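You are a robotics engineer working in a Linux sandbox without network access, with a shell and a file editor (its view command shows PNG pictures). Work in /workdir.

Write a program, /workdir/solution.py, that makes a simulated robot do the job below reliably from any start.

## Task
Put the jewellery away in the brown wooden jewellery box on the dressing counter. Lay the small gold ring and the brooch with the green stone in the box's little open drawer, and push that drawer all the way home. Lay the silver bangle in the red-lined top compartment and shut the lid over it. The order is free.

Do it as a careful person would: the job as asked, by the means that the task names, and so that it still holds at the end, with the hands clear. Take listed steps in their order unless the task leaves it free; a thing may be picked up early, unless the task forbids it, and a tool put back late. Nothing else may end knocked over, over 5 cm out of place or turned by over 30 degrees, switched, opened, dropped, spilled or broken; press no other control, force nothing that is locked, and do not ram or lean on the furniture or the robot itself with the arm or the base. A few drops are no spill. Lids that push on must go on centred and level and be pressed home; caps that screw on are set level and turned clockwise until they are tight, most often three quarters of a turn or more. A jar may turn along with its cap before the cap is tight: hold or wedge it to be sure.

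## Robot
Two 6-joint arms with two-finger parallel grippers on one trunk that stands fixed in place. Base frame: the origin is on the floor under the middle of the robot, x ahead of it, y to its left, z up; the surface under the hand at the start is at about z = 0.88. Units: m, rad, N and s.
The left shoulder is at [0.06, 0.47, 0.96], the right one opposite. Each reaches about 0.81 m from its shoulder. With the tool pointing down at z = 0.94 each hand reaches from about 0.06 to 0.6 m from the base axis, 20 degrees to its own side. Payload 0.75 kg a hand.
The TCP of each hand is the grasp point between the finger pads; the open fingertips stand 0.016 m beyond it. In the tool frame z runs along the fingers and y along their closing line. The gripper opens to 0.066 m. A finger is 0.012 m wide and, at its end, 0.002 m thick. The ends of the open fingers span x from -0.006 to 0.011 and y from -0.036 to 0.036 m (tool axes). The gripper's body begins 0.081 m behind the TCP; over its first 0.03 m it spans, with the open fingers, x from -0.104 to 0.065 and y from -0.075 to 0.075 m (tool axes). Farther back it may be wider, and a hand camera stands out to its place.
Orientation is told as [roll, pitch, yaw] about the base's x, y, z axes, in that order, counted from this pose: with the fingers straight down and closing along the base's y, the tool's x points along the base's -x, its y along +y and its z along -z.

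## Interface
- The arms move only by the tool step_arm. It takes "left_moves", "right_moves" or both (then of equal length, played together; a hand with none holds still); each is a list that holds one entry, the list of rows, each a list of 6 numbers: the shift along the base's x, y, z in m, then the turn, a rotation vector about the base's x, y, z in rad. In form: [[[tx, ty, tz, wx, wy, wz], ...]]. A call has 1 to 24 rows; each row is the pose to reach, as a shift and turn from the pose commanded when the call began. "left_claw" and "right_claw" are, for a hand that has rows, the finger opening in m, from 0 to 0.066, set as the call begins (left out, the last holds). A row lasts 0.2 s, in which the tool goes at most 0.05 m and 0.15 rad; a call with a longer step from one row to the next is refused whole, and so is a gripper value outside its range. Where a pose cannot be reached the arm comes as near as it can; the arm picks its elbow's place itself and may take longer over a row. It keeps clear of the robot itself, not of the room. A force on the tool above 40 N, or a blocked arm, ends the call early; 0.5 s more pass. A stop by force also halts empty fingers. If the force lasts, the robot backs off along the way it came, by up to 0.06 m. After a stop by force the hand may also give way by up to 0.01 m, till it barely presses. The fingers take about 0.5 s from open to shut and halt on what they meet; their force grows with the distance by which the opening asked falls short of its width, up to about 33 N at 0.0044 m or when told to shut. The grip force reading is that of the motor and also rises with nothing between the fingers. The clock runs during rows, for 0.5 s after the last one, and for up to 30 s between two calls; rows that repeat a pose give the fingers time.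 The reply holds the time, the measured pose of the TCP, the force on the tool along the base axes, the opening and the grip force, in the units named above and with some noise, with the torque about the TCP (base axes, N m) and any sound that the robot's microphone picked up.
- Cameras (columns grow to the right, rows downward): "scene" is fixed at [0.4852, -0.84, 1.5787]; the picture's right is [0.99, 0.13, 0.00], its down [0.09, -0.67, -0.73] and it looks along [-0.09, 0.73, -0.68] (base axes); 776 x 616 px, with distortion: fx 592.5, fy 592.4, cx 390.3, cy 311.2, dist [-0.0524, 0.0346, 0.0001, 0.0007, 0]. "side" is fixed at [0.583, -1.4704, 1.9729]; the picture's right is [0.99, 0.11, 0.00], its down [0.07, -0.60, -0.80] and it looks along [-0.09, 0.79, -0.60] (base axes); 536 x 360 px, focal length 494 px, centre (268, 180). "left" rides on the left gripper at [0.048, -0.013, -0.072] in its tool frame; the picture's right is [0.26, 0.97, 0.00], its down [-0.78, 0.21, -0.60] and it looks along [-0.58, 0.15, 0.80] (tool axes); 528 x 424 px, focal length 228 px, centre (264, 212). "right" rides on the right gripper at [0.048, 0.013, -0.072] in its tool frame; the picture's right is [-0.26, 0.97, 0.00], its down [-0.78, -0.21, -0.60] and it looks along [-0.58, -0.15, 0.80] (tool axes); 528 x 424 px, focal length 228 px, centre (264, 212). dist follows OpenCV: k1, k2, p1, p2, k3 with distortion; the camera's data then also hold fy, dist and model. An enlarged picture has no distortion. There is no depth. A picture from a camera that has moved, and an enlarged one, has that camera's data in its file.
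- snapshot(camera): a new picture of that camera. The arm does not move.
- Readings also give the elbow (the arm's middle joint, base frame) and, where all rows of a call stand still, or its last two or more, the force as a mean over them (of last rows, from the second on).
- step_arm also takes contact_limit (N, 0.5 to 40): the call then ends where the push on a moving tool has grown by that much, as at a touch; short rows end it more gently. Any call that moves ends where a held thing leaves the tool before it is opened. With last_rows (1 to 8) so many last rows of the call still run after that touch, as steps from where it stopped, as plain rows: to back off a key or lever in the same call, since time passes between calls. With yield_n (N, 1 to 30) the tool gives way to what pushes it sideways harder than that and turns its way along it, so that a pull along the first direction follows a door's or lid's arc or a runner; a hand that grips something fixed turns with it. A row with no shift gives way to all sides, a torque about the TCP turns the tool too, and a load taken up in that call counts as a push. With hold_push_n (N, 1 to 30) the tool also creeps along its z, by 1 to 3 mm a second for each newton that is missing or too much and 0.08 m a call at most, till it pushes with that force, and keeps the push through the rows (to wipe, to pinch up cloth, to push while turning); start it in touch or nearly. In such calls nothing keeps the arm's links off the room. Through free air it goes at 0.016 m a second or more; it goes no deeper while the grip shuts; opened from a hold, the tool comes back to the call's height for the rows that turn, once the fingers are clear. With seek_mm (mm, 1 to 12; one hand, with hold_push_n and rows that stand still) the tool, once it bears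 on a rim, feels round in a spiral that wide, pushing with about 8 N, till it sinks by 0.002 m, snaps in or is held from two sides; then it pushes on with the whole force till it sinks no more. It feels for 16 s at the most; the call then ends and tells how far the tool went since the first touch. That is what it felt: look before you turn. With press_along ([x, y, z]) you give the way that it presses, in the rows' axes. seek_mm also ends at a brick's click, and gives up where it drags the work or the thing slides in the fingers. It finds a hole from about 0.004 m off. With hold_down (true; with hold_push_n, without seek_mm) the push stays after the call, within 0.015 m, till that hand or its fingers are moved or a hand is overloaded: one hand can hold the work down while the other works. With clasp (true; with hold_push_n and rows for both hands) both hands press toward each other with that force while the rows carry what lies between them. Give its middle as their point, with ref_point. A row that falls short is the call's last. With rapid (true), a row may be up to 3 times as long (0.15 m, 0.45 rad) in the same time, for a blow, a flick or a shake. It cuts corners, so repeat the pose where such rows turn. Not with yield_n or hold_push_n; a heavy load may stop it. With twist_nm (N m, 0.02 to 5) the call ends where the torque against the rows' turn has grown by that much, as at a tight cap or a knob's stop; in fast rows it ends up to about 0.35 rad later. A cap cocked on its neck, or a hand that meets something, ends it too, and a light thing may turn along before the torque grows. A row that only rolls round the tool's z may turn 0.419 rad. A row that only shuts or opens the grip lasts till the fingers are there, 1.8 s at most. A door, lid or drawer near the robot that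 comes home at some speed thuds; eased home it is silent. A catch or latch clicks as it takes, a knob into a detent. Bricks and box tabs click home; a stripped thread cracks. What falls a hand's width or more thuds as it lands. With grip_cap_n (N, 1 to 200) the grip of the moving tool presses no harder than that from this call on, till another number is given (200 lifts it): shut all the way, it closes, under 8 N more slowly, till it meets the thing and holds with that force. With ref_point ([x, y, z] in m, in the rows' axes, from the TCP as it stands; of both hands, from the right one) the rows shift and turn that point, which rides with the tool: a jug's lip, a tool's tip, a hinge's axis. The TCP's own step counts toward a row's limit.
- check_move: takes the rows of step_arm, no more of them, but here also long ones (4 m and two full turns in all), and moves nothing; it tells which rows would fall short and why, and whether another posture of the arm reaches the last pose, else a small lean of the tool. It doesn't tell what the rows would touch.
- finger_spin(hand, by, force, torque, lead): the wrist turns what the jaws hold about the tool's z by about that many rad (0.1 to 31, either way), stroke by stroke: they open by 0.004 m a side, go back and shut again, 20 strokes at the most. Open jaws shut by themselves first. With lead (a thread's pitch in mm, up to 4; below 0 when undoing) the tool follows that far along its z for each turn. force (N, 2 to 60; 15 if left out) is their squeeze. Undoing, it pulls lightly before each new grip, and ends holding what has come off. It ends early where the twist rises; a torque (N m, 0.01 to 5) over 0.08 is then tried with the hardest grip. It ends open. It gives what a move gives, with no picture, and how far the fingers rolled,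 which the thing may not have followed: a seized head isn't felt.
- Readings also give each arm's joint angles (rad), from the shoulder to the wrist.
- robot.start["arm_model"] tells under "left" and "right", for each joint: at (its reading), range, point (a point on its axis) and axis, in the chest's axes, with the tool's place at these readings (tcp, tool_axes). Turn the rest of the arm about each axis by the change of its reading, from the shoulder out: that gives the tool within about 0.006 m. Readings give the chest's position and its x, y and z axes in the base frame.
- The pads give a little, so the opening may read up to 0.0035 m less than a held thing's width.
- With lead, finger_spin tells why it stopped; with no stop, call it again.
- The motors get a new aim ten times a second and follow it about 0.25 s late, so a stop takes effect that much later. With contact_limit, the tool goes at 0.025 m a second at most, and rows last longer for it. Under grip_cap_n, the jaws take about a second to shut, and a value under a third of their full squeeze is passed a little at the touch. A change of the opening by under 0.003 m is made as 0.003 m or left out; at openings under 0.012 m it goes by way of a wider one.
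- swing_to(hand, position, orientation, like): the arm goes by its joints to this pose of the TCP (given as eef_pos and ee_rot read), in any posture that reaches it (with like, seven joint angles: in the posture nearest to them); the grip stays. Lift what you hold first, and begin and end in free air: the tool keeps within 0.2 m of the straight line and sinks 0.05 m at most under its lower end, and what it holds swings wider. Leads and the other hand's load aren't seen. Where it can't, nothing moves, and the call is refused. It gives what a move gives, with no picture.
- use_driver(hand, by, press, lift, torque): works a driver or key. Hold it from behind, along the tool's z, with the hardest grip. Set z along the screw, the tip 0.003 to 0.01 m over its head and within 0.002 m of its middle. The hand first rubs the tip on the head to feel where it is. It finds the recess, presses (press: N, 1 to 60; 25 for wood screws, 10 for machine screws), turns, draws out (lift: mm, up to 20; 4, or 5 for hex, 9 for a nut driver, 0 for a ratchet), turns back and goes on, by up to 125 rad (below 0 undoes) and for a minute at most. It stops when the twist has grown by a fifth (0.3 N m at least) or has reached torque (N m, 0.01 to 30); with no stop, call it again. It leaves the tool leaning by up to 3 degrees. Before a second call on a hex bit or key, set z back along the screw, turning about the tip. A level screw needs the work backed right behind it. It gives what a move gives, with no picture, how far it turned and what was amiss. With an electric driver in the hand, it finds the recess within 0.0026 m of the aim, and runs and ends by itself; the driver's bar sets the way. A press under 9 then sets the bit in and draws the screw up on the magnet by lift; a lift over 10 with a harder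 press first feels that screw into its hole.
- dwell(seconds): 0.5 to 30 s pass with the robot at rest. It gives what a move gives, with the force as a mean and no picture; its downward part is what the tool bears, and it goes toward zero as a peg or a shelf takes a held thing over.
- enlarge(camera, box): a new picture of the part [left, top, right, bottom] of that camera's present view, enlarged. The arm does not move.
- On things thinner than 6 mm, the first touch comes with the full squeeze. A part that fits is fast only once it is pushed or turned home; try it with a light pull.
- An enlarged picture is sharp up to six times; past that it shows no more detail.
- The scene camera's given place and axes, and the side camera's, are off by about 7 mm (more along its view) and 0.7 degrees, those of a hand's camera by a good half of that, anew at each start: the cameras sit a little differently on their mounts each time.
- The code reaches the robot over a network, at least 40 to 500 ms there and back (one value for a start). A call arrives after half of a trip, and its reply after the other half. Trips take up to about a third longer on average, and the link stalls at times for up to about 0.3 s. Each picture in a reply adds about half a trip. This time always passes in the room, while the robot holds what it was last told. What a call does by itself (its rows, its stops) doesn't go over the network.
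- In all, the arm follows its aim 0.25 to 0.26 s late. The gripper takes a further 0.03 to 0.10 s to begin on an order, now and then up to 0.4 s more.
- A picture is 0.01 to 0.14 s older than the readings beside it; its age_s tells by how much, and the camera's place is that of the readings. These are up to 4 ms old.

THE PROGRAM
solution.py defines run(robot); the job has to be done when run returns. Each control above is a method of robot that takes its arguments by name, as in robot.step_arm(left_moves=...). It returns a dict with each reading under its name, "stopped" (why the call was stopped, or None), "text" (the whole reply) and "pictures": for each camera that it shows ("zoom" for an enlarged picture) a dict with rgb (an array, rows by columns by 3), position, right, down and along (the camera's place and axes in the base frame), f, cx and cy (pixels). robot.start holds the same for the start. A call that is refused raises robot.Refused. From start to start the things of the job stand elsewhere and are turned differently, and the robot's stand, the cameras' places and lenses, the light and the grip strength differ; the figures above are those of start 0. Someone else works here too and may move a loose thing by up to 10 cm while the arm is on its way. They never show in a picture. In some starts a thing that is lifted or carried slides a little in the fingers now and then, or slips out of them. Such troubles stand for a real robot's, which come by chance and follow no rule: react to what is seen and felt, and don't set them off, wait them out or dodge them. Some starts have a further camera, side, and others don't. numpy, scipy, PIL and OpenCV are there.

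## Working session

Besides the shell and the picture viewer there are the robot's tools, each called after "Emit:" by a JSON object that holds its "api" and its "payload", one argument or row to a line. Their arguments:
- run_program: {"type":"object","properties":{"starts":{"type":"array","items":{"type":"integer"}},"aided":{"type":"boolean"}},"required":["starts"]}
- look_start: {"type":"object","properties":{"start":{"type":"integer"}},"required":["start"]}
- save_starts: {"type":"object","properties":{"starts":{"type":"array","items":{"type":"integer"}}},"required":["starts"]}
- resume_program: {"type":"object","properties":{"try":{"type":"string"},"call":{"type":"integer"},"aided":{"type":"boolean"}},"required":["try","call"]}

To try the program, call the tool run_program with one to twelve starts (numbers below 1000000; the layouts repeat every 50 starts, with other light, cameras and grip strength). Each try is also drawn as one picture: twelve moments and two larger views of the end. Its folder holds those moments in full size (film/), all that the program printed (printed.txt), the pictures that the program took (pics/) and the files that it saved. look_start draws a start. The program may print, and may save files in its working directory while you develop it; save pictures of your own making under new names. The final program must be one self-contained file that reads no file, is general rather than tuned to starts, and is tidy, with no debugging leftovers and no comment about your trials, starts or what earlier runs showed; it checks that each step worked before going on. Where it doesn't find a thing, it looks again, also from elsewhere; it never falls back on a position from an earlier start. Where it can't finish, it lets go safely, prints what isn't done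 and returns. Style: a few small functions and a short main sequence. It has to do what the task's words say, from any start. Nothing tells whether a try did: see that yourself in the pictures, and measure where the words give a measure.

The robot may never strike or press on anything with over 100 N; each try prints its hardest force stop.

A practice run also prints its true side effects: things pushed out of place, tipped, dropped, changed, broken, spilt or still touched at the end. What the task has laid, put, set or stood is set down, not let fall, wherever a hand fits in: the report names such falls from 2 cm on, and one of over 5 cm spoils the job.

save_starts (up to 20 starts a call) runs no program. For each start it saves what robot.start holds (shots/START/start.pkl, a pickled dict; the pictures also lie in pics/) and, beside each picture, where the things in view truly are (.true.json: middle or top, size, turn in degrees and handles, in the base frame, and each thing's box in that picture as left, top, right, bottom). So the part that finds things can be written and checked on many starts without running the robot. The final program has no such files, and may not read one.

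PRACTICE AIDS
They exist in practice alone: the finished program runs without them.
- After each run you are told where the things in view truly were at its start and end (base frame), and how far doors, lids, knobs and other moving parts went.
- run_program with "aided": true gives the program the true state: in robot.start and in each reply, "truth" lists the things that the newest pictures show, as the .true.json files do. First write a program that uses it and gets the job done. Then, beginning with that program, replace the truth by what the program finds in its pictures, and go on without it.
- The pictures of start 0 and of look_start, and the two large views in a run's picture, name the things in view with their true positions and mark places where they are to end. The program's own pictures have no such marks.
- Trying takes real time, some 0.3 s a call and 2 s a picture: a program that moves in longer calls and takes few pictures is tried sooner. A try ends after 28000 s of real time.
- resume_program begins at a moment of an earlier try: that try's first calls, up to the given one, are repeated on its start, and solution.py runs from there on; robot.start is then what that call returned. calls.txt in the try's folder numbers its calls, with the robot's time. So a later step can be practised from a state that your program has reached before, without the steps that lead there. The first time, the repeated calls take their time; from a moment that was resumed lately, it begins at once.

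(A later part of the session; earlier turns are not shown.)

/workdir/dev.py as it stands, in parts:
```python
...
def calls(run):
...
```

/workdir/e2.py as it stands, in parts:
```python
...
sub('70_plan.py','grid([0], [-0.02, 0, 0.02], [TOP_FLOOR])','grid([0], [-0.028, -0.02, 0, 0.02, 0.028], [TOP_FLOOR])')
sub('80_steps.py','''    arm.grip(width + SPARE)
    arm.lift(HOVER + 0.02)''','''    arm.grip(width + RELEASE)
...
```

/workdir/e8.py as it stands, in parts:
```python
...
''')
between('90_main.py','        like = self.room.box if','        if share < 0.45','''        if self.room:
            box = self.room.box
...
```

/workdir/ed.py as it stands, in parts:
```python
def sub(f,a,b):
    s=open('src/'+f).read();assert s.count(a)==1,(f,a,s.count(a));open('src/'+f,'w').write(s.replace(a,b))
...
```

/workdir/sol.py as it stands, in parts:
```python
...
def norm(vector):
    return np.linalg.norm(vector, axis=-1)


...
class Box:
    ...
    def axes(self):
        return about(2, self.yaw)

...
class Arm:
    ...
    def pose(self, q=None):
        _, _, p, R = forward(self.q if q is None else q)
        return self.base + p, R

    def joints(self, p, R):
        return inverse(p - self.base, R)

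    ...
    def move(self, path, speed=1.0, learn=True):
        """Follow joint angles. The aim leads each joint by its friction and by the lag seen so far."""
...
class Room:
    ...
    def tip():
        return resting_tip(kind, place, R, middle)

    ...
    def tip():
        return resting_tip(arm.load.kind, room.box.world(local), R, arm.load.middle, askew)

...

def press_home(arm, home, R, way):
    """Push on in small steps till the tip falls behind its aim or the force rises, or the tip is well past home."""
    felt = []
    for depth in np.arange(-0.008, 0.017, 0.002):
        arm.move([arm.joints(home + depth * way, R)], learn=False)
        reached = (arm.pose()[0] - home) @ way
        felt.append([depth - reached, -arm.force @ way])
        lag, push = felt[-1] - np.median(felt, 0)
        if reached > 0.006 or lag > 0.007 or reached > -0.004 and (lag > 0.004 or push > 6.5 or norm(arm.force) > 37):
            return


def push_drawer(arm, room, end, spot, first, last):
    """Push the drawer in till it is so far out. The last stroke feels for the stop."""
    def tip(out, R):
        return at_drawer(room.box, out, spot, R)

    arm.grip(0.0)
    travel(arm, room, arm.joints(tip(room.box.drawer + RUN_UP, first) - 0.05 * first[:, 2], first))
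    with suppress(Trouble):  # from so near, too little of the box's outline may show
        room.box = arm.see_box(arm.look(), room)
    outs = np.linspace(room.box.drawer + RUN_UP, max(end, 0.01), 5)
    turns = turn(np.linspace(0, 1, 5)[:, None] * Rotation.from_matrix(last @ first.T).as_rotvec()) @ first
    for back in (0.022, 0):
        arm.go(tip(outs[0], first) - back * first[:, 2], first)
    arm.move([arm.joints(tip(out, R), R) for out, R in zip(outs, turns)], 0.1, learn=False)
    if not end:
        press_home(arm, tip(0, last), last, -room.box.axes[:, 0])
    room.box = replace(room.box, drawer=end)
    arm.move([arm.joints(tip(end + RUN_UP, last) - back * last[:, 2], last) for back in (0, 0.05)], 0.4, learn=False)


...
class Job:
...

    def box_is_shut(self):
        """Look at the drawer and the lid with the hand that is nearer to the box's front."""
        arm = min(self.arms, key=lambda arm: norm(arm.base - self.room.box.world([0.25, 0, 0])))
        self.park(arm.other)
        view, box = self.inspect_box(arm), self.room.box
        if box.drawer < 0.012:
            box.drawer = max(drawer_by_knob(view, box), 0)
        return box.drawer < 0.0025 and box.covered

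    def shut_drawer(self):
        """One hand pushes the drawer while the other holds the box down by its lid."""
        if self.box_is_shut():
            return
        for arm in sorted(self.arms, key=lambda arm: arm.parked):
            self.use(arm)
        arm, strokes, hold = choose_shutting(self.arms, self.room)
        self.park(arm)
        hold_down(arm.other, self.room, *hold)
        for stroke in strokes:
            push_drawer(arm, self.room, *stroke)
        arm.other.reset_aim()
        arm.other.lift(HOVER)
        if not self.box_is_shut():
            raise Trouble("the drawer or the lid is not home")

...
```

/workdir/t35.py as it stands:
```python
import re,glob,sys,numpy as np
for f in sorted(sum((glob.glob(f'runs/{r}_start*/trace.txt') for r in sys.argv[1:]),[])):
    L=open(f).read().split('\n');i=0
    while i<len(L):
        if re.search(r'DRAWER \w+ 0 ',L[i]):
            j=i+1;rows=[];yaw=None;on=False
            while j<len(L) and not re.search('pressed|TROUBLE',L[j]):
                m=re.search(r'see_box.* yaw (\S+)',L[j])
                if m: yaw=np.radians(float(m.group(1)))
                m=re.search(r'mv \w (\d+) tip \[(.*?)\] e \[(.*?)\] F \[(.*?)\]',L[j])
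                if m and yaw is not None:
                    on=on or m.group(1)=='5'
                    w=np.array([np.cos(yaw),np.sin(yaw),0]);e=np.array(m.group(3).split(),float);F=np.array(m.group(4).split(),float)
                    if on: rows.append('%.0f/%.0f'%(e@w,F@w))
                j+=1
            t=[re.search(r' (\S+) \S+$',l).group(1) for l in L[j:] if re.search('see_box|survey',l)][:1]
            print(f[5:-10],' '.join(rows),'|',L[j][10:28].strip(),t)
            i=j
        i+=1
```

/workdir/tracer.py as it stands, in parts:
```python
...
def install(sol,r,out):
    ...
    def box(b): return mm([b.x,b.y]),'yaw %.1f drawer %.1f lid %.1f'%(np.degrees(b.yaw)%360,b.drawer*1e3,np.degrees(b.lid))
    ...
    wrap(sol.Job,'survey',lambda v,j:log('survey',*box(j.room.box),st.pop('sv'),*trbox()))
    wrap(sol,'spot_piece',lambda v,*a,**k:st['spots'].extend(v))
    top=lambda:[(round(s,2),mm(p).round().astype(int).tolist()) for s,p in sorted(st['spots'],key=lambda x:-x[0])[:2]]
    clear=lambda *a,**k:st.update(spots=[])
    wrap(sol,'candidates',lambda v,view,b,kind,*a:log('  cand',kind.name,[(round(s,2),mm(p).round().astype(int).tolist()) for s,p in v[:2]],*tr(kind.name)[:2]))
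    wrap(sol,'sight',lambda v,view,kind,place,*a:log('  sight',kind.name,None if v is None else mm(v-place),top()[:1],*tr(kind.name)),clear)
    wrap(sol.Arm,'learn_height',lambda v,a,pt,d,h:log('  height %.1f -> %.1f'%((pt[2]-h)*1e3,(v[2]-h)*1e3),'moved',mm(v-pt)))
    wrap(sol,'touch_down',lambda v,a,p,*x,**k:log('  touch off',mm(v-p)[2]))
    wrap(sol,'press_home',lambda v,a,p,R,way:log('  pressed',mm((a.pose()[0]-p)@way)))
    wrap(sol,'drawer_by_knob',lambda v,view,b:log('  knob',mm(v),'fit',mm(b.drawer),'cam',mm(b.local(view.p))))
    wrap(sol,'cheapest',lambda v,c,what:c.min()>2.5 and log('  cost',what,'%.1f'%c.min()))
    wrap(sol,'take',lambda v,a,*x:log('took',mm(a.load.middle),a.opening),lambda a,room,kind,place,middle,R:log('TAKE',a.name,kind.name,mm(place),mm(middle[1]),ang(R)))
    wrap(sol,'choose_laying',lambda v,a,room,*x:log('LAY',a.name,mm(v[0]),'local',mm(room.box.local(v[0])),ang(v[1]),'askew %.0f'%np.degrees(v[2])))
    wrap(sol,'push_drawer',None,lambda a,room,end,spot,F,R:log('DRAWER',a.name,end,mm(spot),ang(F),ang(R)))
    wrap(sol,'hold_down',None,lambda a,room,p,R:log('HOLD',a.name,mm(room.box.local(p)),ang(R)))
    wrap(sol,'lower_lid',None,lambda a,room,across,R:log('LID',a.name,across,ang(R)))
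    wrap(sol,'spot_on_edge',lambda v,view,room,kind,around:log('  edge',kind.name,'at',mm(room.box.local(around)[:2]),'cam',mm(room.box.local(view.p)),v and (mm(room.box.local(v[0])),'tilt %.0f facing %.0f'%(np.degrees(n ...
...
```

```bash
cd /workdir; grep -nE "TAKE|touch off|TROUBLE|took|LAY|HEARD|survey|edge" runs/037_start47/trace.txt | cut -c1-190 | head -50; awk '/TAKE right bangle/{p=1} p{print; if(++n>30) exit}' runs/037_start47/trace.txt | cut -c1-190
```

```text
3:  5   7.7 survey [323.8 -14. ] yaw 46.4 drawer 59.9 lid 85.0 [0.88] T [333. -24.] 47.0 0.06 85.0
15: 14  26.8 TAKE right bangle [ 504.2 -444.9  882. ] -32.0 (yaw -30 roll 0 pitch -30)
32: 28  47.9   touch off 1.0
36: 31  50.8 took [  6.  -32.   -5.6] 0.0071
37: 31  50.8 LAY right [277.8 150.  880. ] local [ 87.4 146.6   0. ] (yaw 75 roll -7 pitch -30) askew 8
46: 40  66.1   touch off 4.6
58: 51  88.5 TAKE left bangle [279.4 151.  882. ] -32.0 (yaw 45 roll 0 pitch 15)
74: 63 104.3   touch off 2.5
78: 66 107.1 took [ -0.1 -32.   -3.3] 0.0078
79: 66 107.1 LAY left [324.1 -14.3 919. ] local [ 0.  0. 39.] (yaw 45 roll 0 pitch 22) askew 7
105: 88 146.0 HEARD heard: thud
118: 97 164.9 TAKE right brooch [ 496.8 -348.   882. ] 0.0 (yaw -135 roll 0 pitch 7)
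134:109 181.3   touch off 1.3
138:112 184.3 took [-1.2  0.  -2.8] 0.034
139:112 184.3 LAY right [302.4   6.5 957.5] local [ 0.  30.  77.5] (yaw -90 roll 0 pitch 7) askew 0
160:128 213.7 TAKE left brooch [304.5   5.7 957.5] 0.0 (yaw -75 roll 0 pitch -15)
178:142 228.8   touch off -2.8
181:145 233.0 TROUBLE in send the left arm was stopped: stopped in row 4 (left hand): the held thing left the tool; the commanded pose is now the measured one
184:149 239.5 survey [324.9 -15. ] yaw 46.1 drawer 60.0 lid 0.0 [0.8, 0.8, 0.8, 0.8, 0.15, 0.3, 0.7, 0.7, 0.17, 0.25, 0.7, 0.53, 0.19, 0.16, 0.55, 0.55, 0.31, 0.18, 0.8, 0.8, 0.3, 0.17] T [3
188:152 252.3   edge brooch at [-3.6 26. ] cam [-28.4   2.5 262.9] None T [-5.2 27.  81. ] 0 -111.0
198:157 268.3 TAKE left brooch [302.2   1.6 957.5] 0.0 (yaw -0 roll 0 pitch -15)
216:171 283.9   touch off -2.1
220:174 286.7 took [ 0.7  0.  -2.1] 0.0334
221:174 286.7 LAY left [357.5  59.4 891. ] local [76. 28. 11.] (yaw -135 roll 0 pitch -15) askew 0
247:195 325.2 TAKE right ring [ 523.6 -394.8  882. ] 0.0 (yaw 150 roll 0 pitch 22)
265:210 345.7   touch off -0.4
269:213 348.6 took [-2.9  0.  -2.5] 0.0223
270:213 348.6 LAY right [303.3   6.1 957.5] local [-0.  30.  77.5] (yaw -150 roll 0 pitch 22) askew 1
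290:230 381.2 TAKE left ring [303.    3.4 957.5] 0.0 (yaw -15 roll 0 pitch -15)
308:244 396.7   touch off -1.9
312:247 399.7 took [-0.2  0.  -2.1] 0.0223
313:247 399.7 LAY left [391.8  26.4 891. ] local [ 76. -20.  11.] (yaw -135 roll 8 pitch -15) askew 8
314:248 403.9 TROUBLE in send the left arm was stopped: stopped in row 13 (left hand): the held thing left the tool; the commanded pose is now the measured one
317:252 409.9 survey [325.1 -16.9] yaw 46.5 drawer 60.0 lid 0.0 [0.8, 0.8, 0.81, 0.81, 0.16, 0.3, 0.7, 0.7, 0.18, 0.28, 0.7, 0.56, 0.2, 0.2, 0.72, 0.55, 0.31, 0.18, 0.8, 0.8, 0.3, 0.16] T [3
320:255 421.1   edge ring at [ 96.6 126.4] cam [ 97.2 137.3 201.5] (array([175.2, 184.4,  10.3]), 'tilt 56 facing 134') T [184.7 183.2   3. ] 180 -27.0
322:258 424.2   edge ring at [175.2 184.4] cam [159.4 179.3 211.5] (array([183.2, 184.7,   3. ]), 'tilt 13 facing 169') T [184.7 183.2   3. ] 180 -27.0
329:262 427.2 TAKE left ring [318.2 243.9 882. ] 0.0 (yaw -150 roll 0 pitch -15)
345:274 442.9   touch off 1.1
349:277 445.6 took [ 1.2  0.  -2.2] 0.0235
350:277 445.6 LAY left [392.   24.1 891. ] local [ 75.8 -20.   11. ] (yaw -135 roll 8 pitch -15) askew 7
383:307 500.1   touch off -1.0
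 14  26.8 TAKE right bangle [ 504.2 -444.9  882. ] -32.0 (yaw -30 roll 0 pitch -30)
 17  39.2     mv r 25 tip [ 520.9 -419.4  919.9] e [-1.3 -1.1  0.4] F [-14.  -4.   0.] bear -11.1 bend 1.65
 18  39.2   sight bangle [ 5.3 -3.2  0. ] [(0.8, [510, -448, 886])] T [ 510. -460.  888.] tilt 0 
 18  39.2   height 1.4 -> 0.9 moved [-0.2 -0.  -0.5]
 18  39.2   sight bangle [ 1.6 -0.6  0. ] [(0.81, [509, -447, 886])] T [ 510. -460.  888.] tilt 0 
 19  40.6     mv r 1 tip [ 526.4 -420.5  903.3] e [-0.5  0.1  0.8] F [3. 2. 7.] bear -2.9 bend 1.65
 20  40.6   sight bangle [-1.3 -1.4  0. ] [(0.91, [508, -449, 886])] T [ 510. -460.  888.] tilt 0 
 20  40.6   height -0.3 -> -0.2 moved [0.  0.  0.1]
 20  40.6   sight bangle [ 1.2 -0.4  0. ] [(0.91, [508, -449, 886])] T [ 510. -460.  888.] tilt 0 
 21  41.9     mv r 1 tip [ 525.5 -421.8  897.6] e [-0.2  0.3  0.1] F [3. 2. 8.] bear -2.2 bend 1.66
 22  42.8     mv r 1 tip [ 526.1 -422.5  894.4] e [ 0.4 -0.4 -0.1] F [2. 2. 7.] bear -3.5 bend 1.66
 23  43.6     mv r 1 tip [ 526.2 -422.7  892.5] e [ 0.5 -0.6  1. ] F [3. 2. 8.] bear -2.5 bend 1.67
 24  44.5     mv r 1 tip [ 526.1 -422.7  888.6] e [ 0.3 -0.6  0.1] F [ 2. -0.  8.] bear -2.4 bend 1.67
 25  45.3     mv r 1 tip [ 525.7 -422.7  886.1] e [-0.1 -0.7  0.6] F [3. 1. 8.] bear -2.1 bend 1.68
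 26  46.2     mv r 1 tip [ 526.4 -422.5  885.9] e [ 0.7 -0.4  3.4] F [ 2.  0. 10.] bear -0.3 bend 1.68
 27  47.0     mv r 1 tip [ 527.2 -422.3  885.5] e [ 1.5 -0.2  6. ] F [ 2.  2. 14.] bear 4.1 bend 1.68
 28  47.9     mv r 1 tip [ 527.2 -422.4  885.5] e [ 0.  -0.1  0. ] F [-5. -1.  5.] bear -4.3 bend 1.68
 28  47.9   touch off 1.0
 29  47.9   sight bangle [-1.9  3.9  0. ] [(0.75, [506, -445, 888])] T [ 510. -460.  888.] tilt 0 
 30  49.4     grip 0.0076 23.2
 31  50.8     mv r 1 tip [ 526.7 -422.1  919. ] e [-1.  -0.3 -1.8] F [ -1.  -1. -10.] bear -18.9 bend 1.64
 31  50.8 took [  6.  -32.   -5.6] 0.0071
 31  50.8 LAY right [277.8 150.  880. ] local [ 87.4 146.6   0. ] (yaw 75 roll -7 pitch -30) askew 8
 33  59.6     mv r 39 tip [248.1 164.  909.9] e [-1.3 -1.9 -8.4] F [ 8. 28.  2.] bear -4.0 bend 0.72
 34  60.8     mv r 1 tip [247.8 166.6 894.4] e [-1.7  0.7 -1.9] F [2. 6. 7.] bear -0.0 bend 0.76
 35  61.7     mv r 1 tip [248.1 165.9 891.5] e [-1.3  0.1 -1.8] F [ 5. 24.  0.] bear -5.3 bend 0.77
 36  62.5     mv r 1 tip [250.3 165.6 891.5] e [ 0.8 -0.3  1.2] F [ 6. 23.  2.] bear -3.4 bend 0.77
 37  63.4     mv r 1 tip [250.7 166.5 891.3] e [1.3 0.6 3.9] F [ 6. 22.  3.] bear -2.4 bend 0.78
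 38  64.2     mv r 1 tip [251.  166.5 887.9] e [1.5 0.7 3.5] F [-3. -5.  7.] bear -0.1 bend 0.79
 39  65.1     mv r 1 tip [251.  167.  887.9] e [1.6 1.1 6.6] F [ 3. 12. 15.] bear 8.6 bend 0.79
 40  66.1     mv r 1 tip [251.5 167.6 887.9] e [0.5 0.6 0. ] F [1. 7. 8.] bear 1.1 bend 0.79
```

```bash
cd /workdir; cat > t69.py <<'E'
"""when did bystanders move? t69.py RUNGLOB..."""
import sys,glob,dev,numpy as np
for pat in sys.argv[1:]:
  for d in sorted(glob.glob('runs/'+pat)):
    C=dev.calls(d[5:]);last={};out=[]
    for n,(name,kw,o) in enumerate(C):
        if isinstance(o,dict):
            for t in o.get('truth') or []:
                k=t['name']
                if k in('ring','brooch','bangle') or 'jewel' in k or 'roller' in k or 'centre' not in t or 'head' in k: continue
                c=np.array(t['centre'])
                if k in last and 0.0025<np.linalg.norm(c-last[k][1])<0.04: out.append(f'{k} {last[k][0]}-{n} {((c-last[k][1])*1e3).round().astype(int).tolist()}')
                last[k]=(n,c)
    if out: print(d[5:],out)
E
python t69.py '037_*' '03[2-5]_*'; awk '/TAKE right brooch/{p=1} p{print; if(++n>24) exit}' runs/037_start47/trace.txt | cut -c1-170;  awk '/TAKE right ring/{p=1} p{print; if(++n>24) exit}' runs/037_start47/trace.txt | cut -c1-170
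```

```text
037_start145 ['trinket dish 29-30 [-4, -4, 0]']
037_start45 ['trinket dish 118-119 [3, -2, 0]']
037_start47 ['trinket dish 29-30 [-2, -4, 0]', 'trinket dish 110-111 [3, -4, 0]', 'trinket dish 211-212 [-3, -6, 0]']
037_start95 ['trinket dish 27-28 [-3, -4, 0]', 'trinket dish 175-176 [3, 6, 0]']
032_start101 ['trinket dish 27-28 [3, 4, 0]', 'trinket dish 185-186 [1, 6, 0]']
032_start152 ['trinket dish 26-27 [3, -4, 0]', 'trinket dish 107-108 [4, -3, 0]', 'trinket dish 175-176 [4, 6, 0]']
032_start204 ['trinket dish 27-28 [-4, -4, 0]', 'trinket dish 113-114 [4, -2, 0]', 'trinket dish 183-184 [0, -5, 0]']
032_start256 ['trinket dish 29-30 [3, 5, 0]', 'trinket dish 119-120 [2, 6, 0]']
032_start307 ['trinket dish 25-26 [-3, 4, 0]', 'trinket dish 101-102 [-3, 2, 0]', 'trinket dish 172-173 [3, 6, 0]']
032_start359 ['trinket dish 27-28 [2, 5, 0]', 'trinket dish 106-107 [5, -4, 0]', 'trinket dish 179-180 [3, 5, 0]']
032_start410 ['trinket dish 28-29 [-4, -4, 0]', 'trinket dish 114-115 [4, -3, 0]']
032_start462 ['trinket dish 26-27 [5, -4, 0]', 'trinket dish 116-117 [4, -3, 0]', 'trinket dish 188-189 [-2, 3, 0]']
032_start514 ['trinket dish 26-27 [4, 5, 0]', 'trinket dish 68-69 [4, -3, 0]', 'trinket dish 102-103 [1, 6, 0]']
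032_start566 ['trinket dish 72-73 [4, -3, 0]']
032_start617 ['trinket dish 26-27 [2, -3, 0]', 'trinket dish 77-78 [4, -3, 0]', 'trinket dish 115-116 [2, -4, 0]']
032_start669 ['trinket dish 26-27 [4, -2, 0]', 'trinket dish 110-111 [3, -3, 0]', 'trinket dish 183-184 [2, 6, 0]']
033_start1015 ['trinket dish 27-28 [5, 4, 0]', 'trinket dish 113-114 [0, 5, 0]']
033_start1068 ['trinket dish 29-30 [4, 4, 0]', 'trinket dish 112-113 [4, -3, 0]', 'trinket dish 182-183 [1, 6, 0]']
033_start1120 ['trinket dish 26-27 [4, -2, 0]', 'trinket dish 259-260 [2, -3, 0]']
033_start1171 ['trinket dish 28-29 [4, -4, 0]', 'trinket dish 128-129 [3, -4, 0]']
033_start1222 ['trinket dish 32-33 [-2, -2, 0]', 'trinket dish 112-113 [4, -3, 0]']
033_start1273 ['trinket dish 29-30 [1, 5, 0]', 'trinket dish 113-114 [3, -2, 0]', 'trinket dish 182-183 [0, 4, 0]']
033_start700 ['trinket dish 27-28 [2, 4, 0]', 'trinket dish 76-77 [4, -3, 0]', 'trinket dish 109-110 [1, 5, 0]']
033_start753 ['trinket dish 27-28 [-3, 2, 0]', 'trinket dish 110-111 [-4, 3, 0]', 'trinket dish 147-148 [1, 4, 0]']
033_start805 ['trinket dish 73-74 [3, -3, 0]']
033_start858 ['trinket dish 28-29 [3, 4, 0]', 'trinket dish 79-80 [-3, 4, 0]', 'trinket dish 160-161 [0, -5, 0]']
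033_start911 ['trinket dish 28-29 [-2, -3, 0]', 'trinket dish 119-120 [4, -3, 0]', 'trinket dish 185-186 [3, 4, 0]']
033_start963 ['trinket dish 118-119 [3, -3, 0]', 'trinket dish 184-185 [-1, -6, 0]']
034_start1068 ['trinket dish 29-30 [4, 5, 0]', 'trinket dish 112-113 [3, -3, 0]', 'trinket dish 178-179 [3, 6, 0]']
034_start1324 ['trinket dish 25-26 [-2, 3, 0]', 'trinket dish 79-80 [4, -3, 0]', 'trinket dish 103-104 [-5, 1, 0]', 'trinket dish 104-105 [10, -1, 0]']
034_start1375 ['trinket dish 28-29 [-4, 3, 0]']
034_start1426 ['trinket dish 26-27 [-2, -4, 0]', 'trinket dish 71-72 [4, -3, 0]', 'trinket dish 103-104 [4, 5, 0]']
034_start1477 ['trinket dish 27-28 [4, 4, 0]', 'trinket dish 82-83 [3, -3, 0]', 'trinket dish 153-154 [4, 5, 0]']
034_start1528 ['trinket dish 28-29 [5, 4, 0]', 'trinket dish 122-123 [-2, 3, 0]', 'trinket dish 192-193 [-3, 6, 0]']
034_start1579 ['trinket dish 26-27 [4, 5, 0]', 'trinket dish 107-108 [4, -3, 0]', 'trinket dish 176-177 [2, 5, 0]']
034_start1630 ['trinket dish 27-28 [4, 4, 0]', 'trinket dish 114-115 [4, -3, 0]', 'trinket dish 186-187 [1, 5, 0]']
034_start1681 ['trinket dish 26-27 [4, 5, 0]', 'trinket dish 126-127 [3, -2, 0]']
034_start1732 ['trinket dish 106-107 [4, -3, 0]', 'trinket dish 189-190 [2, 7, 0]']
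034_start1783 ['trinket dish 26-27 [4, 5, 0]', 'trinket dish 82-83 [2, -2, 0]']
034_start858 ['trinket dish 27-28 [4, 5, 0]', 'trinket dish 89-90 [-3, 3, 0]', 'trinket dish 126-127 [2, 6, 0]']
035_start1834 ['trinket dish 26-27 [3, -4, 0]', 'trinket dish 107-108 [5, 3, 0]', 'trinket dish 175-176 [4, 6, 0]']
035_start1885 ['trinket dish 27-28 [3, 5, 0]', 'trinket dish 85-86 [4, -3, 0]', 'trinket dish 123-124 [-2, 5, 0]']
035_start1936 ['trinket dish 28-29 [2, -3, 0]', 'trinket dish 106-107 [3, -4, 0]', 'trinket dish 179-180 [2, 6, 0]']
035_start1987 ['trinket dish 27-28 [3, 5, 0]', 'trinket dish 106-107 [0, 5, 0]', 'trinket dish 168-169 [-2, 6, 0]']
035_start2038 ['trinket dish 29-30 [-3, 4, 0]', 'trinket dish 124-125 [-5, 2, 0]', 'trinket dish 191-192 [-1, 3, 0]']
035_start2089 ['trinket dish 26-27 [-2, 4, 0]', 'trinket dish 83-84 [4, -2, 0]', 'trinket dish 127-128 [2, 6, 0]']
035_start2118 ['trinket dish 27-28 [4, 5, 0]', 'trinket dish 180-181 [0, 5, 0]']
035_start2158 ['trinket dish 27-28 [2, 2, 0]', 'trinket dish 116-117 [4, 5, 0]']
035_start2201 ['trinket dish 30-31 [1, 6, 0]', 'trinket dish 112-113 [3, -2, 0]', 'trinket dish 192-193 [0, 4, 0]']
035_start2270 ['trinket dish 27-28 [4, -2, 0]', 'trinket dish 109-110 [3, -4, 0]', 'trinket dish 178-179 [2, -5, 0]']
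035_start2315 ['trinket dish 28-29 [-4, -4, 0]', 'trinket dish 113-114 [-3, 2, 0]', 'trinket dish 185-186 [3, -3, 0]']
035_start2379 ['trinket dish 113-114 [2, -2, 0]']
 97 164.9 TAKE right brooch [ 496.8 -348.   882. ] 0.0 (yaw -135 roll 0 pitch 7)
 99 173.6     mv r 15 tip [ 498.3 -351.2  919.1] e [ 1.1 -3.6  1.5] F [-12.  -3.   1.] bear -10.2 bend 1.41
100 173.6   sight brooch [-0.1 -0.9  0. ] [(0.99, [497, -349, 885])] T [ 501. -361.  887.] tilt 0 
100 173.6   height -2.6 -> -0.5 moved [0.7 0.2 2.1]
100 173.6   sight brooch [1.  0.7 0. ] [(0.97, [497, -349, 885])] T [ 501. -361.  887.] tilt 0 
101 175.0     mv r 1 tip [ 498.4 -349.7  900.1] e [ 1.2 -1.2 -0.5] F [4. 0. 7.] bear -3.3 bend 1.44
102 175.0   sight brooch [-0.2 -0.1  0. ] [(0.97, [497, -349, 885])] T [ 501. -361.  887.] tilt 0 
102 175.0   height -1.4 -> -0.3 moved [0.3 0.1 1.1]
102 175.0   sight brooch [1.4 1.1 0. ] [(0.96, [497, -349, 885])] T [ 501. -361.  887.] tilt 0 
103 176.1     mv r 1 tip [ 497.2 -348.7  895.4] e [ 0.1 -0.3 -0.3] F [ 4. -1.  7.] bear -3.6 bend 1.45
104 177.0     mv r 1 tip [ 496.5 -347.4  892.3] e [-0.6  1.  -0.3] F [4. 1. 7.] bear -3.6 bend 1.46
105 177.8     mv r 1 tip [ 496.2 -347.4  889. ] e [-0.9  1.  -0.7] F [ 2. -1.  7.] bear -4.1 bend 1.46
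106 178.7     mv r 1 tip [ 496.6 -348.   887.3] e [-0.5  0.4  0.7] F [4. 0. 7.] bear -3.1 bend 1.46
107 179.6     mv r 1 tip [ 496.8 -348.1  884.2] e [-0.4  0.3  0.5] F [4. 2. 8.] bear -2.4 bend 1.47
108 180.4     mv r 1 tip [ 497.  -348.2  884. ] e [-0.1  0.3  3.3] F [ 1.  0. 11.] bear 0.0 bend 1.47
109 181.3     mv r 1 tip [ 497.  -348.2  883.9] e [-0.   0.  -0.1] F [2. 0. 8.] bear -2.2 bend 1.47
109 181.3   touch off 1.3
110 181.3   sight brooch [ 0.1 -2.1  0. ] [(0.8, [497, -351, 886])] T [ 501. -361.  887.] tilt 0 
111 182.8     grip 0.034 23.1
112 184.3     mv r 1 tip [ 497.6 -348.1  915.8] e [ 0.9 -0.8 -3. ] F [ -0.  -1. -10.] bear -18.9 bend 1.41
112 184.3 took [-1.2  0.  -2.8] 0.034
112 184.3 LAY right [302.4   6.5 957.5] local [ 0.  30.  77.5] (yaw -90 roll 0 pitch 7) askew 0
113 189.6     mv r 27 tip [ 302.3    6.  1025.9] e [-0.1 -2.  12.8] F [-11. -17. -10.] bear -15.1 bend 0.71
114 189.6   sight brooch [-0.9 -0.3  0. ] [(0.79, [-1, 0, 0])] T [ 310.   -5. 1027.] tilt 1 
114 189.6   see_box r [0.9] dtip [-1.8  1.1 -1.1] [324.2 -14.3] yaw 46.4 drawer 60.0 lid 0.1 T [333. -24.] 47.0 0.06 -0.0
195 325.2 TAKE right ring [ 523.6 -394.8  882. ] 0.0 (yaw 150 roll 0 pitch 22)
198 336.3     mv r 24 tip [ 525.8 -396.2  921.9] e [ 0.8 -0.5  3. ] F [-17.  -3.  -2.] bear -12.3 bend 1.51
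199 336.3   sight ring [-2.1  2.2  0. ] [(0.99, [522, -393, 885])] T [ 527. -404.  887.] tilt 0 
199 336.3   height -0.8 -> -0.2 moved [0.3 0.1 0.7]
199 336.3   sight ring [ 1.  -0.2  0. ] [(0.99, [522, -392, 885])] T [ 527. -404.  887.] tilt 0 
200 337.7     mv r 1 tip [ 524.7 -394.3  905.2] e [ 1.4 -1.1  3.3] F [3. 2. 7.] bear -3.5 bend 1.55
201 338.6     mv r 1 tip [ 523.7 -394.   902.9] e [ 0.5 -0.8  1. ] F [-17.  -5.  -2.] bear -12.3 bend 1.54
202 338.6   sight ring [-0.9  0.7  0. ] [(0.99, [521, -392, 885])] T [ 527. -404.  887.] tilt 0 
202 338.6   height 1.0 -> 0.2 moved [-0.3 -0.1 -0.8]
202 338.6   sight ring [0.  0.1 0. ] [(0.99, [521, -392, 885])] T [ 527. -404.  887.] tilt 0 
203 339.7     mv r 1 tip [ 521.4 -392.9  897.5] e [-0.7 -0.1  0.6] F [ 4. -0.  8.] bear -2.8 bend 1.55
204 340.5     mv r 1 tip [ 521.6 -392.8  894.4] e [-0.5 -0.   0.5] F [1. 0. 7.] bear -3.2 bend 1.56
205 341.4     mv r 1 tip [ 520.9 -392.3  890.3] e [-1.2  0.5 -0.6] F [-3.  0.  5.] bear -6.0 bend 1.56
206 342.3     mv r 1 tip [ 522.5 -392.4  888.3] e [0.4 0.3 0.4] F [1. 0. 5.] bear -5.3 bend 1.56
207 343.1     mv r 1 tip [ 524.1 -392.7  885.9] e [2. 0. 1.] F [ 3. -0.  7.] bear -3.1 bend 1.56
208 344.0     mv r 1 tip [ 523.9 -392.8  883.7] e [ 1.8 -0.   1.8] F [2. 1. 9.] bear -1.5 bend 1.57
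209 344.8     mv r 1 tip [ 524.6 -392.7  883.5] e [2.5 0.  4.6] F [ 4.  2. 13.] bear 3.4 bend 1.57
210 345.7     mv r 1 tip [ 524.8 -392.9  883.7] e [ 0.2 -0.2  0.1] F [-4.  0.  7.] bear -3.7 bend 1.57
210 345.7   touch off -0.4
211 345.7   sight ring [ 1.  -0.5  0. ] [(0.98, [522, -392, 885])] T [ 528. -404.  887.] tilt 0 
212 347.2     grip 0.0223 23.4
213 348.6     mv r 1 tip [ 526.2 -392.6  917.4] e [ 1.2 -0.2 -1.5] F [ -1.  -0. -11.] bear -19.7 bend 1.51
213 348.6 took [-2.9  0.  -2.5] 0.0223
213 348.6 LAY right [303.3   6.1 957.5] local [-0.  30.  77.5] (yaw -150 roll 0 pitch 22) askew 1
214 354.2     mv r 28 tip [ 306.     6.3 1013.6] e [-0.5 -1.7 -0.8] F [ -7. -20.  -8.] bear -12.6 bend 1.03
```

```bash
cd /workdir; python - <<'E'
from ed import *
sub('80_steps.py','''def press_home(arm, home, R, way):
    """Push on in small steps till the tip falls behind its aim or the force rises, or the tip is well past home."""
    felt = []
    for depth in np.arange(-0.008, 0.017, 0.002):
        arm.move([arm.joints(home + depth * way, R)], learn=False)
        reached = (arm.pose()[0] - home) @ way
        felt.append([depth - reached, -arm.force @ way])
        lag, push = felt[-1] - np.median(felt, 0)
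        if reached > 0.006 or lag > 0.007 or reached > -0.004 and (lag > 0.004 or push > 6.5 or norm(arm.force) > 37):
            return
''','''def press_home(arm, home, R, way, sliding):
    """Push on in small steps till the drawer stalls, the force is high, or the tip is well past home.

    A stall shows as more lag or force than the drawer took so far, which tells something only if it has been sliding.
    """
    felt = []
    for depth in np.arange(-0.008, 0.031, 0.002):
        arm.move([arm.joints(home + depth * way, R)], learn=False)
        reached = (arm.pose()[0] - home) @ way
        felt.append([depth - reached, -arm.force @ way])
        lag, push = felt[-1] - np.median(felt, 0)
        near = reached > -0.004
        stalled = lag > 0.007 or near and (lag > 0.004 or push > 6.5)
        if sliding and stalled or near and norm(arm.force) > 37 or reached > 0.01:
            return
''')
sub('80_steps.py','''    if not end:
        press_home(arm, tip(0, last), last, -room.box.axes[:, 0])
    room.box''','''    if end:
        end = min((arm.pose()[0] - tip(0, last)) @ room.box.axes[:, 0], room.box.drawer)
    else:
        press_home(arm, tip(0, last), last, -room.box.axes[:, 0], room.box.drawer > 0.018)
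    room.box''')
sub('90_main.py','''    def box_is_shut(self):
        """Look at the drawer and the lid with the hand that is nearer to the box's front."""''','''    def box_is_shut(self, play):
        """Look at the lid and the drawer, which may seem so far out, with the hand that is nearer to the box's front."""''')
sub('90_main.py','return box.drawer < 0.0025 and box.covered','return box.drawer < play and box.covered')
sub('90_main.py','''        if self.box_is_shut():
            return
''','''        if self.box_is_shut(0.001):
            return
        play = 0.002 if self.room.box.drawer < 0.004 else 0.001
''')
sub('90_main.py','if not self.box_is_shut():','if not self.box_is_shut(play):')
E
sh build.sh; python -c "import sol"; grep -n "def push_drawer" -A24 sol.py; cmp solution.py devsol.py && echo wrapper
```

```text
1396:def push_drawer(arm, room, end, spot, first, last):
1397-    """Push the drawer in till it is so far out. The last stroke feels for the stop."""
1398-    def tip(out, R):
1399-        return at_drawer(room.box, out, spot, R)
1400-
1401-    arm.grip(0.0)
1402-    travel(arm, room, arm.joints(tip(room.box.drawer + RUN_UP, first) - 0.05 * first[:, 2], first))
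1403-    with suppress(Trouble):  # from so near, too little of the box's outline may show
1404-        room.box = arm.see_box(arm.look(), room)
1405-    outs = np.linspace(room.box.drawer + RUN_UP, max(end, 0.01), 5)
1406-    turns = turn(np.linspace(0, 1, 5)[:, None] * Rotation.from_matrix(last @ first.T).as_rotvec()) @ first
1407-    for back in (0.022, 0):
1408-        arm.go(tip(outs[0], first) - back * first[:, 2], first)
1409-    arm.move([arm.joints(tip(out, R), R) for out, R in zip(outs, turns)], 0.1, learn=False)
1410-    if end:
1411-        end = min((arm.pose()[0] - tip(0, last)) @ room.box.axes[:, 0], room.box.drawer)
1412-    else:
1413-        press_home(arm, tip(0, last), last, -room.box.axes[:, 0], room.box.drawer > 0.018)
1414-    room.box = replace(room.box, drawer=end)
1415-    arm.move([arm.joints(tip(end + RUN_UP, last) - back * last[:, 2], last) for back in (0, 0.05)], 0.4, learn=False)
1416-
1417-
1418-# ---------------------------------------------------------------- the job
1419-
1420-PIECES = (BANGLE, BROOCH, RING)
wrapper
```

```bash
cd /workdir; ls runs/037_start95/*.pkl runs/034_start1681/ck*; grep -n "knob" runs/034_start1681/trace.txt | head -1; f=$(ls runs/037_start95/ck_*.pkl | tail -2 | head -1); echo "037_start95 $(basename $f .pkl)" > resume.txt; cat resume.txt
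```

```text
runs/034_start1681/ck_002.pkl
runs/034_start1681/ck_083.pkl
runs/034_start1681/ck_093.pkl
runs/034_start1681/ck_175.pkl
runs/034_start1681/ck_244.pkl
runs/034_start1681/ck_334.pkl
runs/037_start95/calls.pkl
runs/037_start95/ck_002.pkl
runs/037_start95/ck_077.pkl
runs/037_start95/ck_087.pkl
runs/037_start95/ck_156.pkl
runs/037_start95/ck_229.pkl
runs/037_start95/ck_559.pkl
350:288 407.5   knob 5.9 fit 6.1 cam [100.6   1.9 281.4]
037_start95 ck_229
```

Emit:
{"api": "resume_program", "payload": {
  "try": "037_start95",
  "call": 277,
  "aided": true
}}

```text
start 95: the program ran to its end; ended at 489 s after 47 calls; force stops 0; side effects: jewel box lid is still touched; jewel box drawer is still touched; picture: runs/038_start95/film.png
truly, at the start (base frame, m): ring middle [0.525, -0.145, 0.887], turned 180.0 degrees; jewel box drawer top [0.211, 0.205, 0.891], turned -83.0 degrees; brooch middle [0.502, -0.107, 0.887], turned -160.0 degrees; jewellery box drawer middle [0.21, 0.205, 0.895], slid to 0.06 (shut 0.0, open 0.06); bangle middle [0.51, -0.21, 0.888], turned -180.0 degrees; jewel box top [0.274, 0.213, 0.919], turned -83.0 degrees; jewellery box lid middle [0.321, 0.219, 1.0], turned to 85.0 degrees (shut 0.0, open 85.0); jewellery box middle [0.274, 0.213, 0.914], turned -83.0 degrees; toothpaste pump pump middle [0.515, -0.577, 1.027], slid to -0.0 (shut 0.0, open 0.012); wax pot middle [0.515, 0.28, 0.908], turned -90.0 degrees; toothpaste pump middle [0.52, -0.58, 0.943], turned -120.0 degrees; rinse bowl middle [0.518, -0.395, 0.91], turned -180.0 degrees; night guard middle [0.532, -0.505, 0.885], turned -100.0 degrees; wax warmer dial middle [0.572, 0.28, 0.91], turned to 0.0 degrees (shut 0.0, open 120.0);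 face cloth middle [0.514, 0.47, 0.886], its own corners [[0.561, 0.571, 0.883], [0.56, 0.57, 0.889], [0.552, 0.373, 0.889], [0.558, 0.372, 0.883]], 54% lying open; nail tip card middle [0.518, 0.11, 0.885], turned -90.0 degrees
truly, at the end (base frame, m): ring middle [0.265, 0.191, 0.894], turned -145.0 degrees; jewel box drawer top [0.272, 0.213, 0.891], turned -84.0 degrees; brooch middle [0.26, 0.24, 0.894], turned -84.0 degrees; jewellery box drawer middle [0.272, 0.213, 0.895], slid to -0.0 (shut 0.0, open 0.06); bangle middle [0.28, 0.187, 0.923], turned -158.0 degrees; jewel box top [0.276, 0.213, 0.919], turned -84.0 degrees; jewellery box lid middle [0.273, 0.213, 0.953], turned to -0.0 degrees (shut 0.0, open 85.0); jewellery box middle [0.276, 0.213, 0.914], turned -84.0 degrees; wax pot middle [0.515, 0.28, 0.908], turned -90.0 degrees; gel brush middle [0.472, 0.07, 0.888], turned -178.0 degrees; nail tip card middle [0.518, 0.11, 0.885], turned -90.0 degrees; wax warmer dial middle [0.572, 0.28, 0.91], turned to 0.0 degrees (shut 0.0, open 120.0); nail gel pot middle [0.54, 0.015, 0.891], turned 180.0 degrees; face cloth middle [0.514, 0.47, 0.886], its own corners [[0.561, 0.571, 0.883], [0.56, 0.57, 0.889], [0.552, 0.373, 0.889], [0.558, 0.372, 0.883]], 54% lying open; wax warmer lid middle [0.662, 0.28, 1.004], turned to -0.0 degrees (shut 0.0, open 105.0); wax pot middle [0.664, 0.28, 0.967], turned -90.0 degrees
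truly, parts that move: jewellery box drawer slides from 0 (shut) to 60 (open) mm: 60 at the start, -0 to 60 on the way, -0 at the end; jewellery box lid turns from 0 (shut) to 85 (open) degrees: 85 at the start, -0 to 85 on the way, -0 at the end; toothpaste pump pump slides from 0 (shut) to 12 (open) mm: -0 at the start, -0 to -0 on the way, -0 at the end; wax warmer dial turns from 0 (shut) to 120 (open) degrees: 0 at the start, 0 to 0 on the way, 0 at the end; wax warmer lid turns from 0 (shut) to 105 (open) degrees: -0 at the start, -0 to -0 on the way, -0 at the end; ultrasonic start button slides from 0 (shut) to 3 (open) mm: -0 at the start, -0 to -0 on the way, -0 at the end; ultrasonic cleaner lid turns from 0 (shut) to 105 (open) degrees: -0 at the start, -0 to -0 on the way, -0 at the end; nail lamp button slides from 0 (shut) to 3 (open) mm: -0 at the start, -0 to -0 on the way, -0 at the end
n g
    try: v=f(*a,**k)
           ~^^^^^^^^
  File "/workdir/runs/038_start95/sol_used.py", line 1635, in attempt
    step()
    ~~~~^^
  File "/workdir/tracer.py", line 12, in g
    try: v=f(*a,**k)
           ~^^^^^^^^
  File "/workdir/runs/038_start95/sol_used.py", line 1606, in shut_drawer
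    push_drawer(arm, self.room, *stroke)
    ~~~~~~~~~~~^^^^^^^^^^^^^^^^^^^^^^^^^
  File "/workdir/tracer.py", line 12, in g
    try: v=f(*a,**k)
           ~^^^^^^^^
  File "/workdir/runs/038_start95/sol_used.py", line 1413, in push_drawer
    press_home(arm, tip(0, last), last, -room.box.axes[:, 0], room.box.drawer > 0.018)
    ~~~~~~~~~~^^^^^^^^^^^^^^^^^^^^^^^^^^^^^^^^^^^^^^^^^^^^^^^^^^^^^^^^^^^^^^^^^^^^^^^^
  File "/workdir/tracer.py", line 16, in g
    if after: after(v,*a,**k)
              ~~~~~^^^^^^^^^^
TypeError: install.<locals>.<lambda>() takes 5 positional arguments but 6 were given
```

```bash
cd /workdir; sed -i "s/lambda v,a,p,R,way:log('  pressed'/lambda v,a,p,R,way,*x:log('  pressed'/" tracer.py; grep -n "pressed" tracer.py; cat resume.txt; cmp solution.py devsol.py && echo wrapper
```

```text
50:    wrap(sol,'press_home',lambda v,a,p,R,way,*x:log('  pressed',mm((a.pose()[0]-p)@way)))
037_start95 ck_229
wrapper
```

Emit:
{"api": "resume_program", "payload": {
  "try": "037_start95",
  "call": 277,
  "aided": true
}}

```text
start 95: the program ran to its end; ended at 512 s after 57 calls; force stops 0; side effects: none; picture: runs/039_start95/film.png
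truly, at the start (base frame, m): ring middle [0.525, -0.145, 0.887], turned 180.0 degrees; jewel box drawer top [0.211, 0.205, 0.891], turned -83.0 degrees; brooch middle [0.502, -0.107, 0.887], turned -160.0 degrees; jewellery box drawer middle [0.21, 0.205, 0.895], slid to 0.06 (shut 0.0, open 0.06); bangle middle [0.51, -0.21, 0.888], turned -180.0 degrees; jewel box top [0.274, 0.213, 0.919], turned -83.0 degrees; jewellery box lid middle [0.321, 0.219, 1.0], turned to 85.0 degrees (shut 0.0, open 85.0); jewellery box middle [0.274, 0.213, 0.914], turned -83.0 degrees; toothpaste pump pump middle [0.515, -0.577, 1.027], slid to -0.0 (shut 0.0, open 0.012); wax pot middle [0.515, 0.28, 0.908], turned -90.0 degrees; toothpaste pump middle [0.52, -0.58, 0.943], turned -120.0 degrees; rinse bowl middle [0.518, -0.395, 0.91], turned -180.0 degrees; night guard middle [0.532, -0.505, 0.885], turned -100.0 degrees; wax warmer dial middle [0.572, 0.28, 0.91], turned to 0.0 degrees (shut 0.0, open 120.0); face cloth middle [0.514, 0.47, 0.886], its own corners [[0.561, 0.571, 0.883], [0.56, 0.57, 0.889], [0.552, 0.373, 0.889], [0.558, 0.372, 0.883]], 54% lying open; nail tip card middle [0.518, 0.11, 0.885], turned -90.0 degrees
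truly, at the end (base frame, m): jewellery box drawer middle [0.272, 0.213, 0.895], slid to 0.0 (shut 0.0, open 0.06); jewel box top [0.276, 0.213, 0.919], turned -84.0 degrees; jewellery box lid middle [0.273, 0.213, 0.953], turned to -0.0 degrees (shut 0.0, open 85.0); toothpaste pump pump middle [0.515, -0.577, 1.027], slid to -0.0 (shut 0.0, open 0.012); toothpaste pump middle [0.52, -0.58, 0.943], turned -120.0 degrees; heated roller middle [0.52, 0.71, 0.91], turned -180.0 degrees; face cloth middle [0.514, 0.47, 0.886], its own corners [[0.561, 0.571, 0.883], [0.56, 0.57, 0.889], [0.552, 0.373, 0.889], [0.558, 0.372, 0.883]], 54% lying open; night guard middle [0.532, -0.505, 0.885], turned -100.0 degrees; jewellery box middle [0.276, 0.213, 0.914], turned -84.0 degrees
truly, parts that move: jewellery box drawer slides from 0 (shut) to 60 (open) mm: 60 at the start, -0 to 60 on the way, 0 at the end; jewellery box lid turns from 0 (shut) to 85 (open) degrees: 85 at the start, -0 to 85 on the way, -0 at the end; toothpaste pump pump slides from 0 (shut) to 12 (open) mm: -0 at the start, -0 to -0 on the way, -0 at the end; wax warmer dial turns from 0 (shut) to 120 (open) degrees: 0 at the start, 0 to 0 on the way, 0 at the end; wax warmer lid turns from 0 (shut) to 105 (open) degrees: -0 at the start, -0 to -0 on the way, -0 at the end; nail lamp button slides from 0 (shut) to 3 (open) mm: -0 at the start, -0 to -0 on the way, -0 at the end; make-up unit top drawer slides from 0 (shut) to 420 (open) mm: 0 at the start, 0 to 0 on the way, 0 at the end; ultrasonic start button slides from 0 (shut) to 3 (open) mm: -0 at the start, -0 to -0 on the way, -0 at the end
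The jewellery is put away.
```

```bash
cd /workdir; python t35.py 039; grep knob runs/039_start95/trace.txt
```

```text
039_start95 -0/5 0/0 1/4 1/0 3/7 5/8 6/8 8/9 10/10 10/10 10/11 12/7 13/13 15/14 17/12 19/16 21/15 23/15 25/15 26/18 28/18 | pressed 2.1 ['0.0']
  9 433.1   knob 3.8 fit 4.0 cam [ 94.6  -9.3 281.5]
 56 505.2   knob -0.3 fit 0.0 cam [115.5 -19.3 280.6]
```

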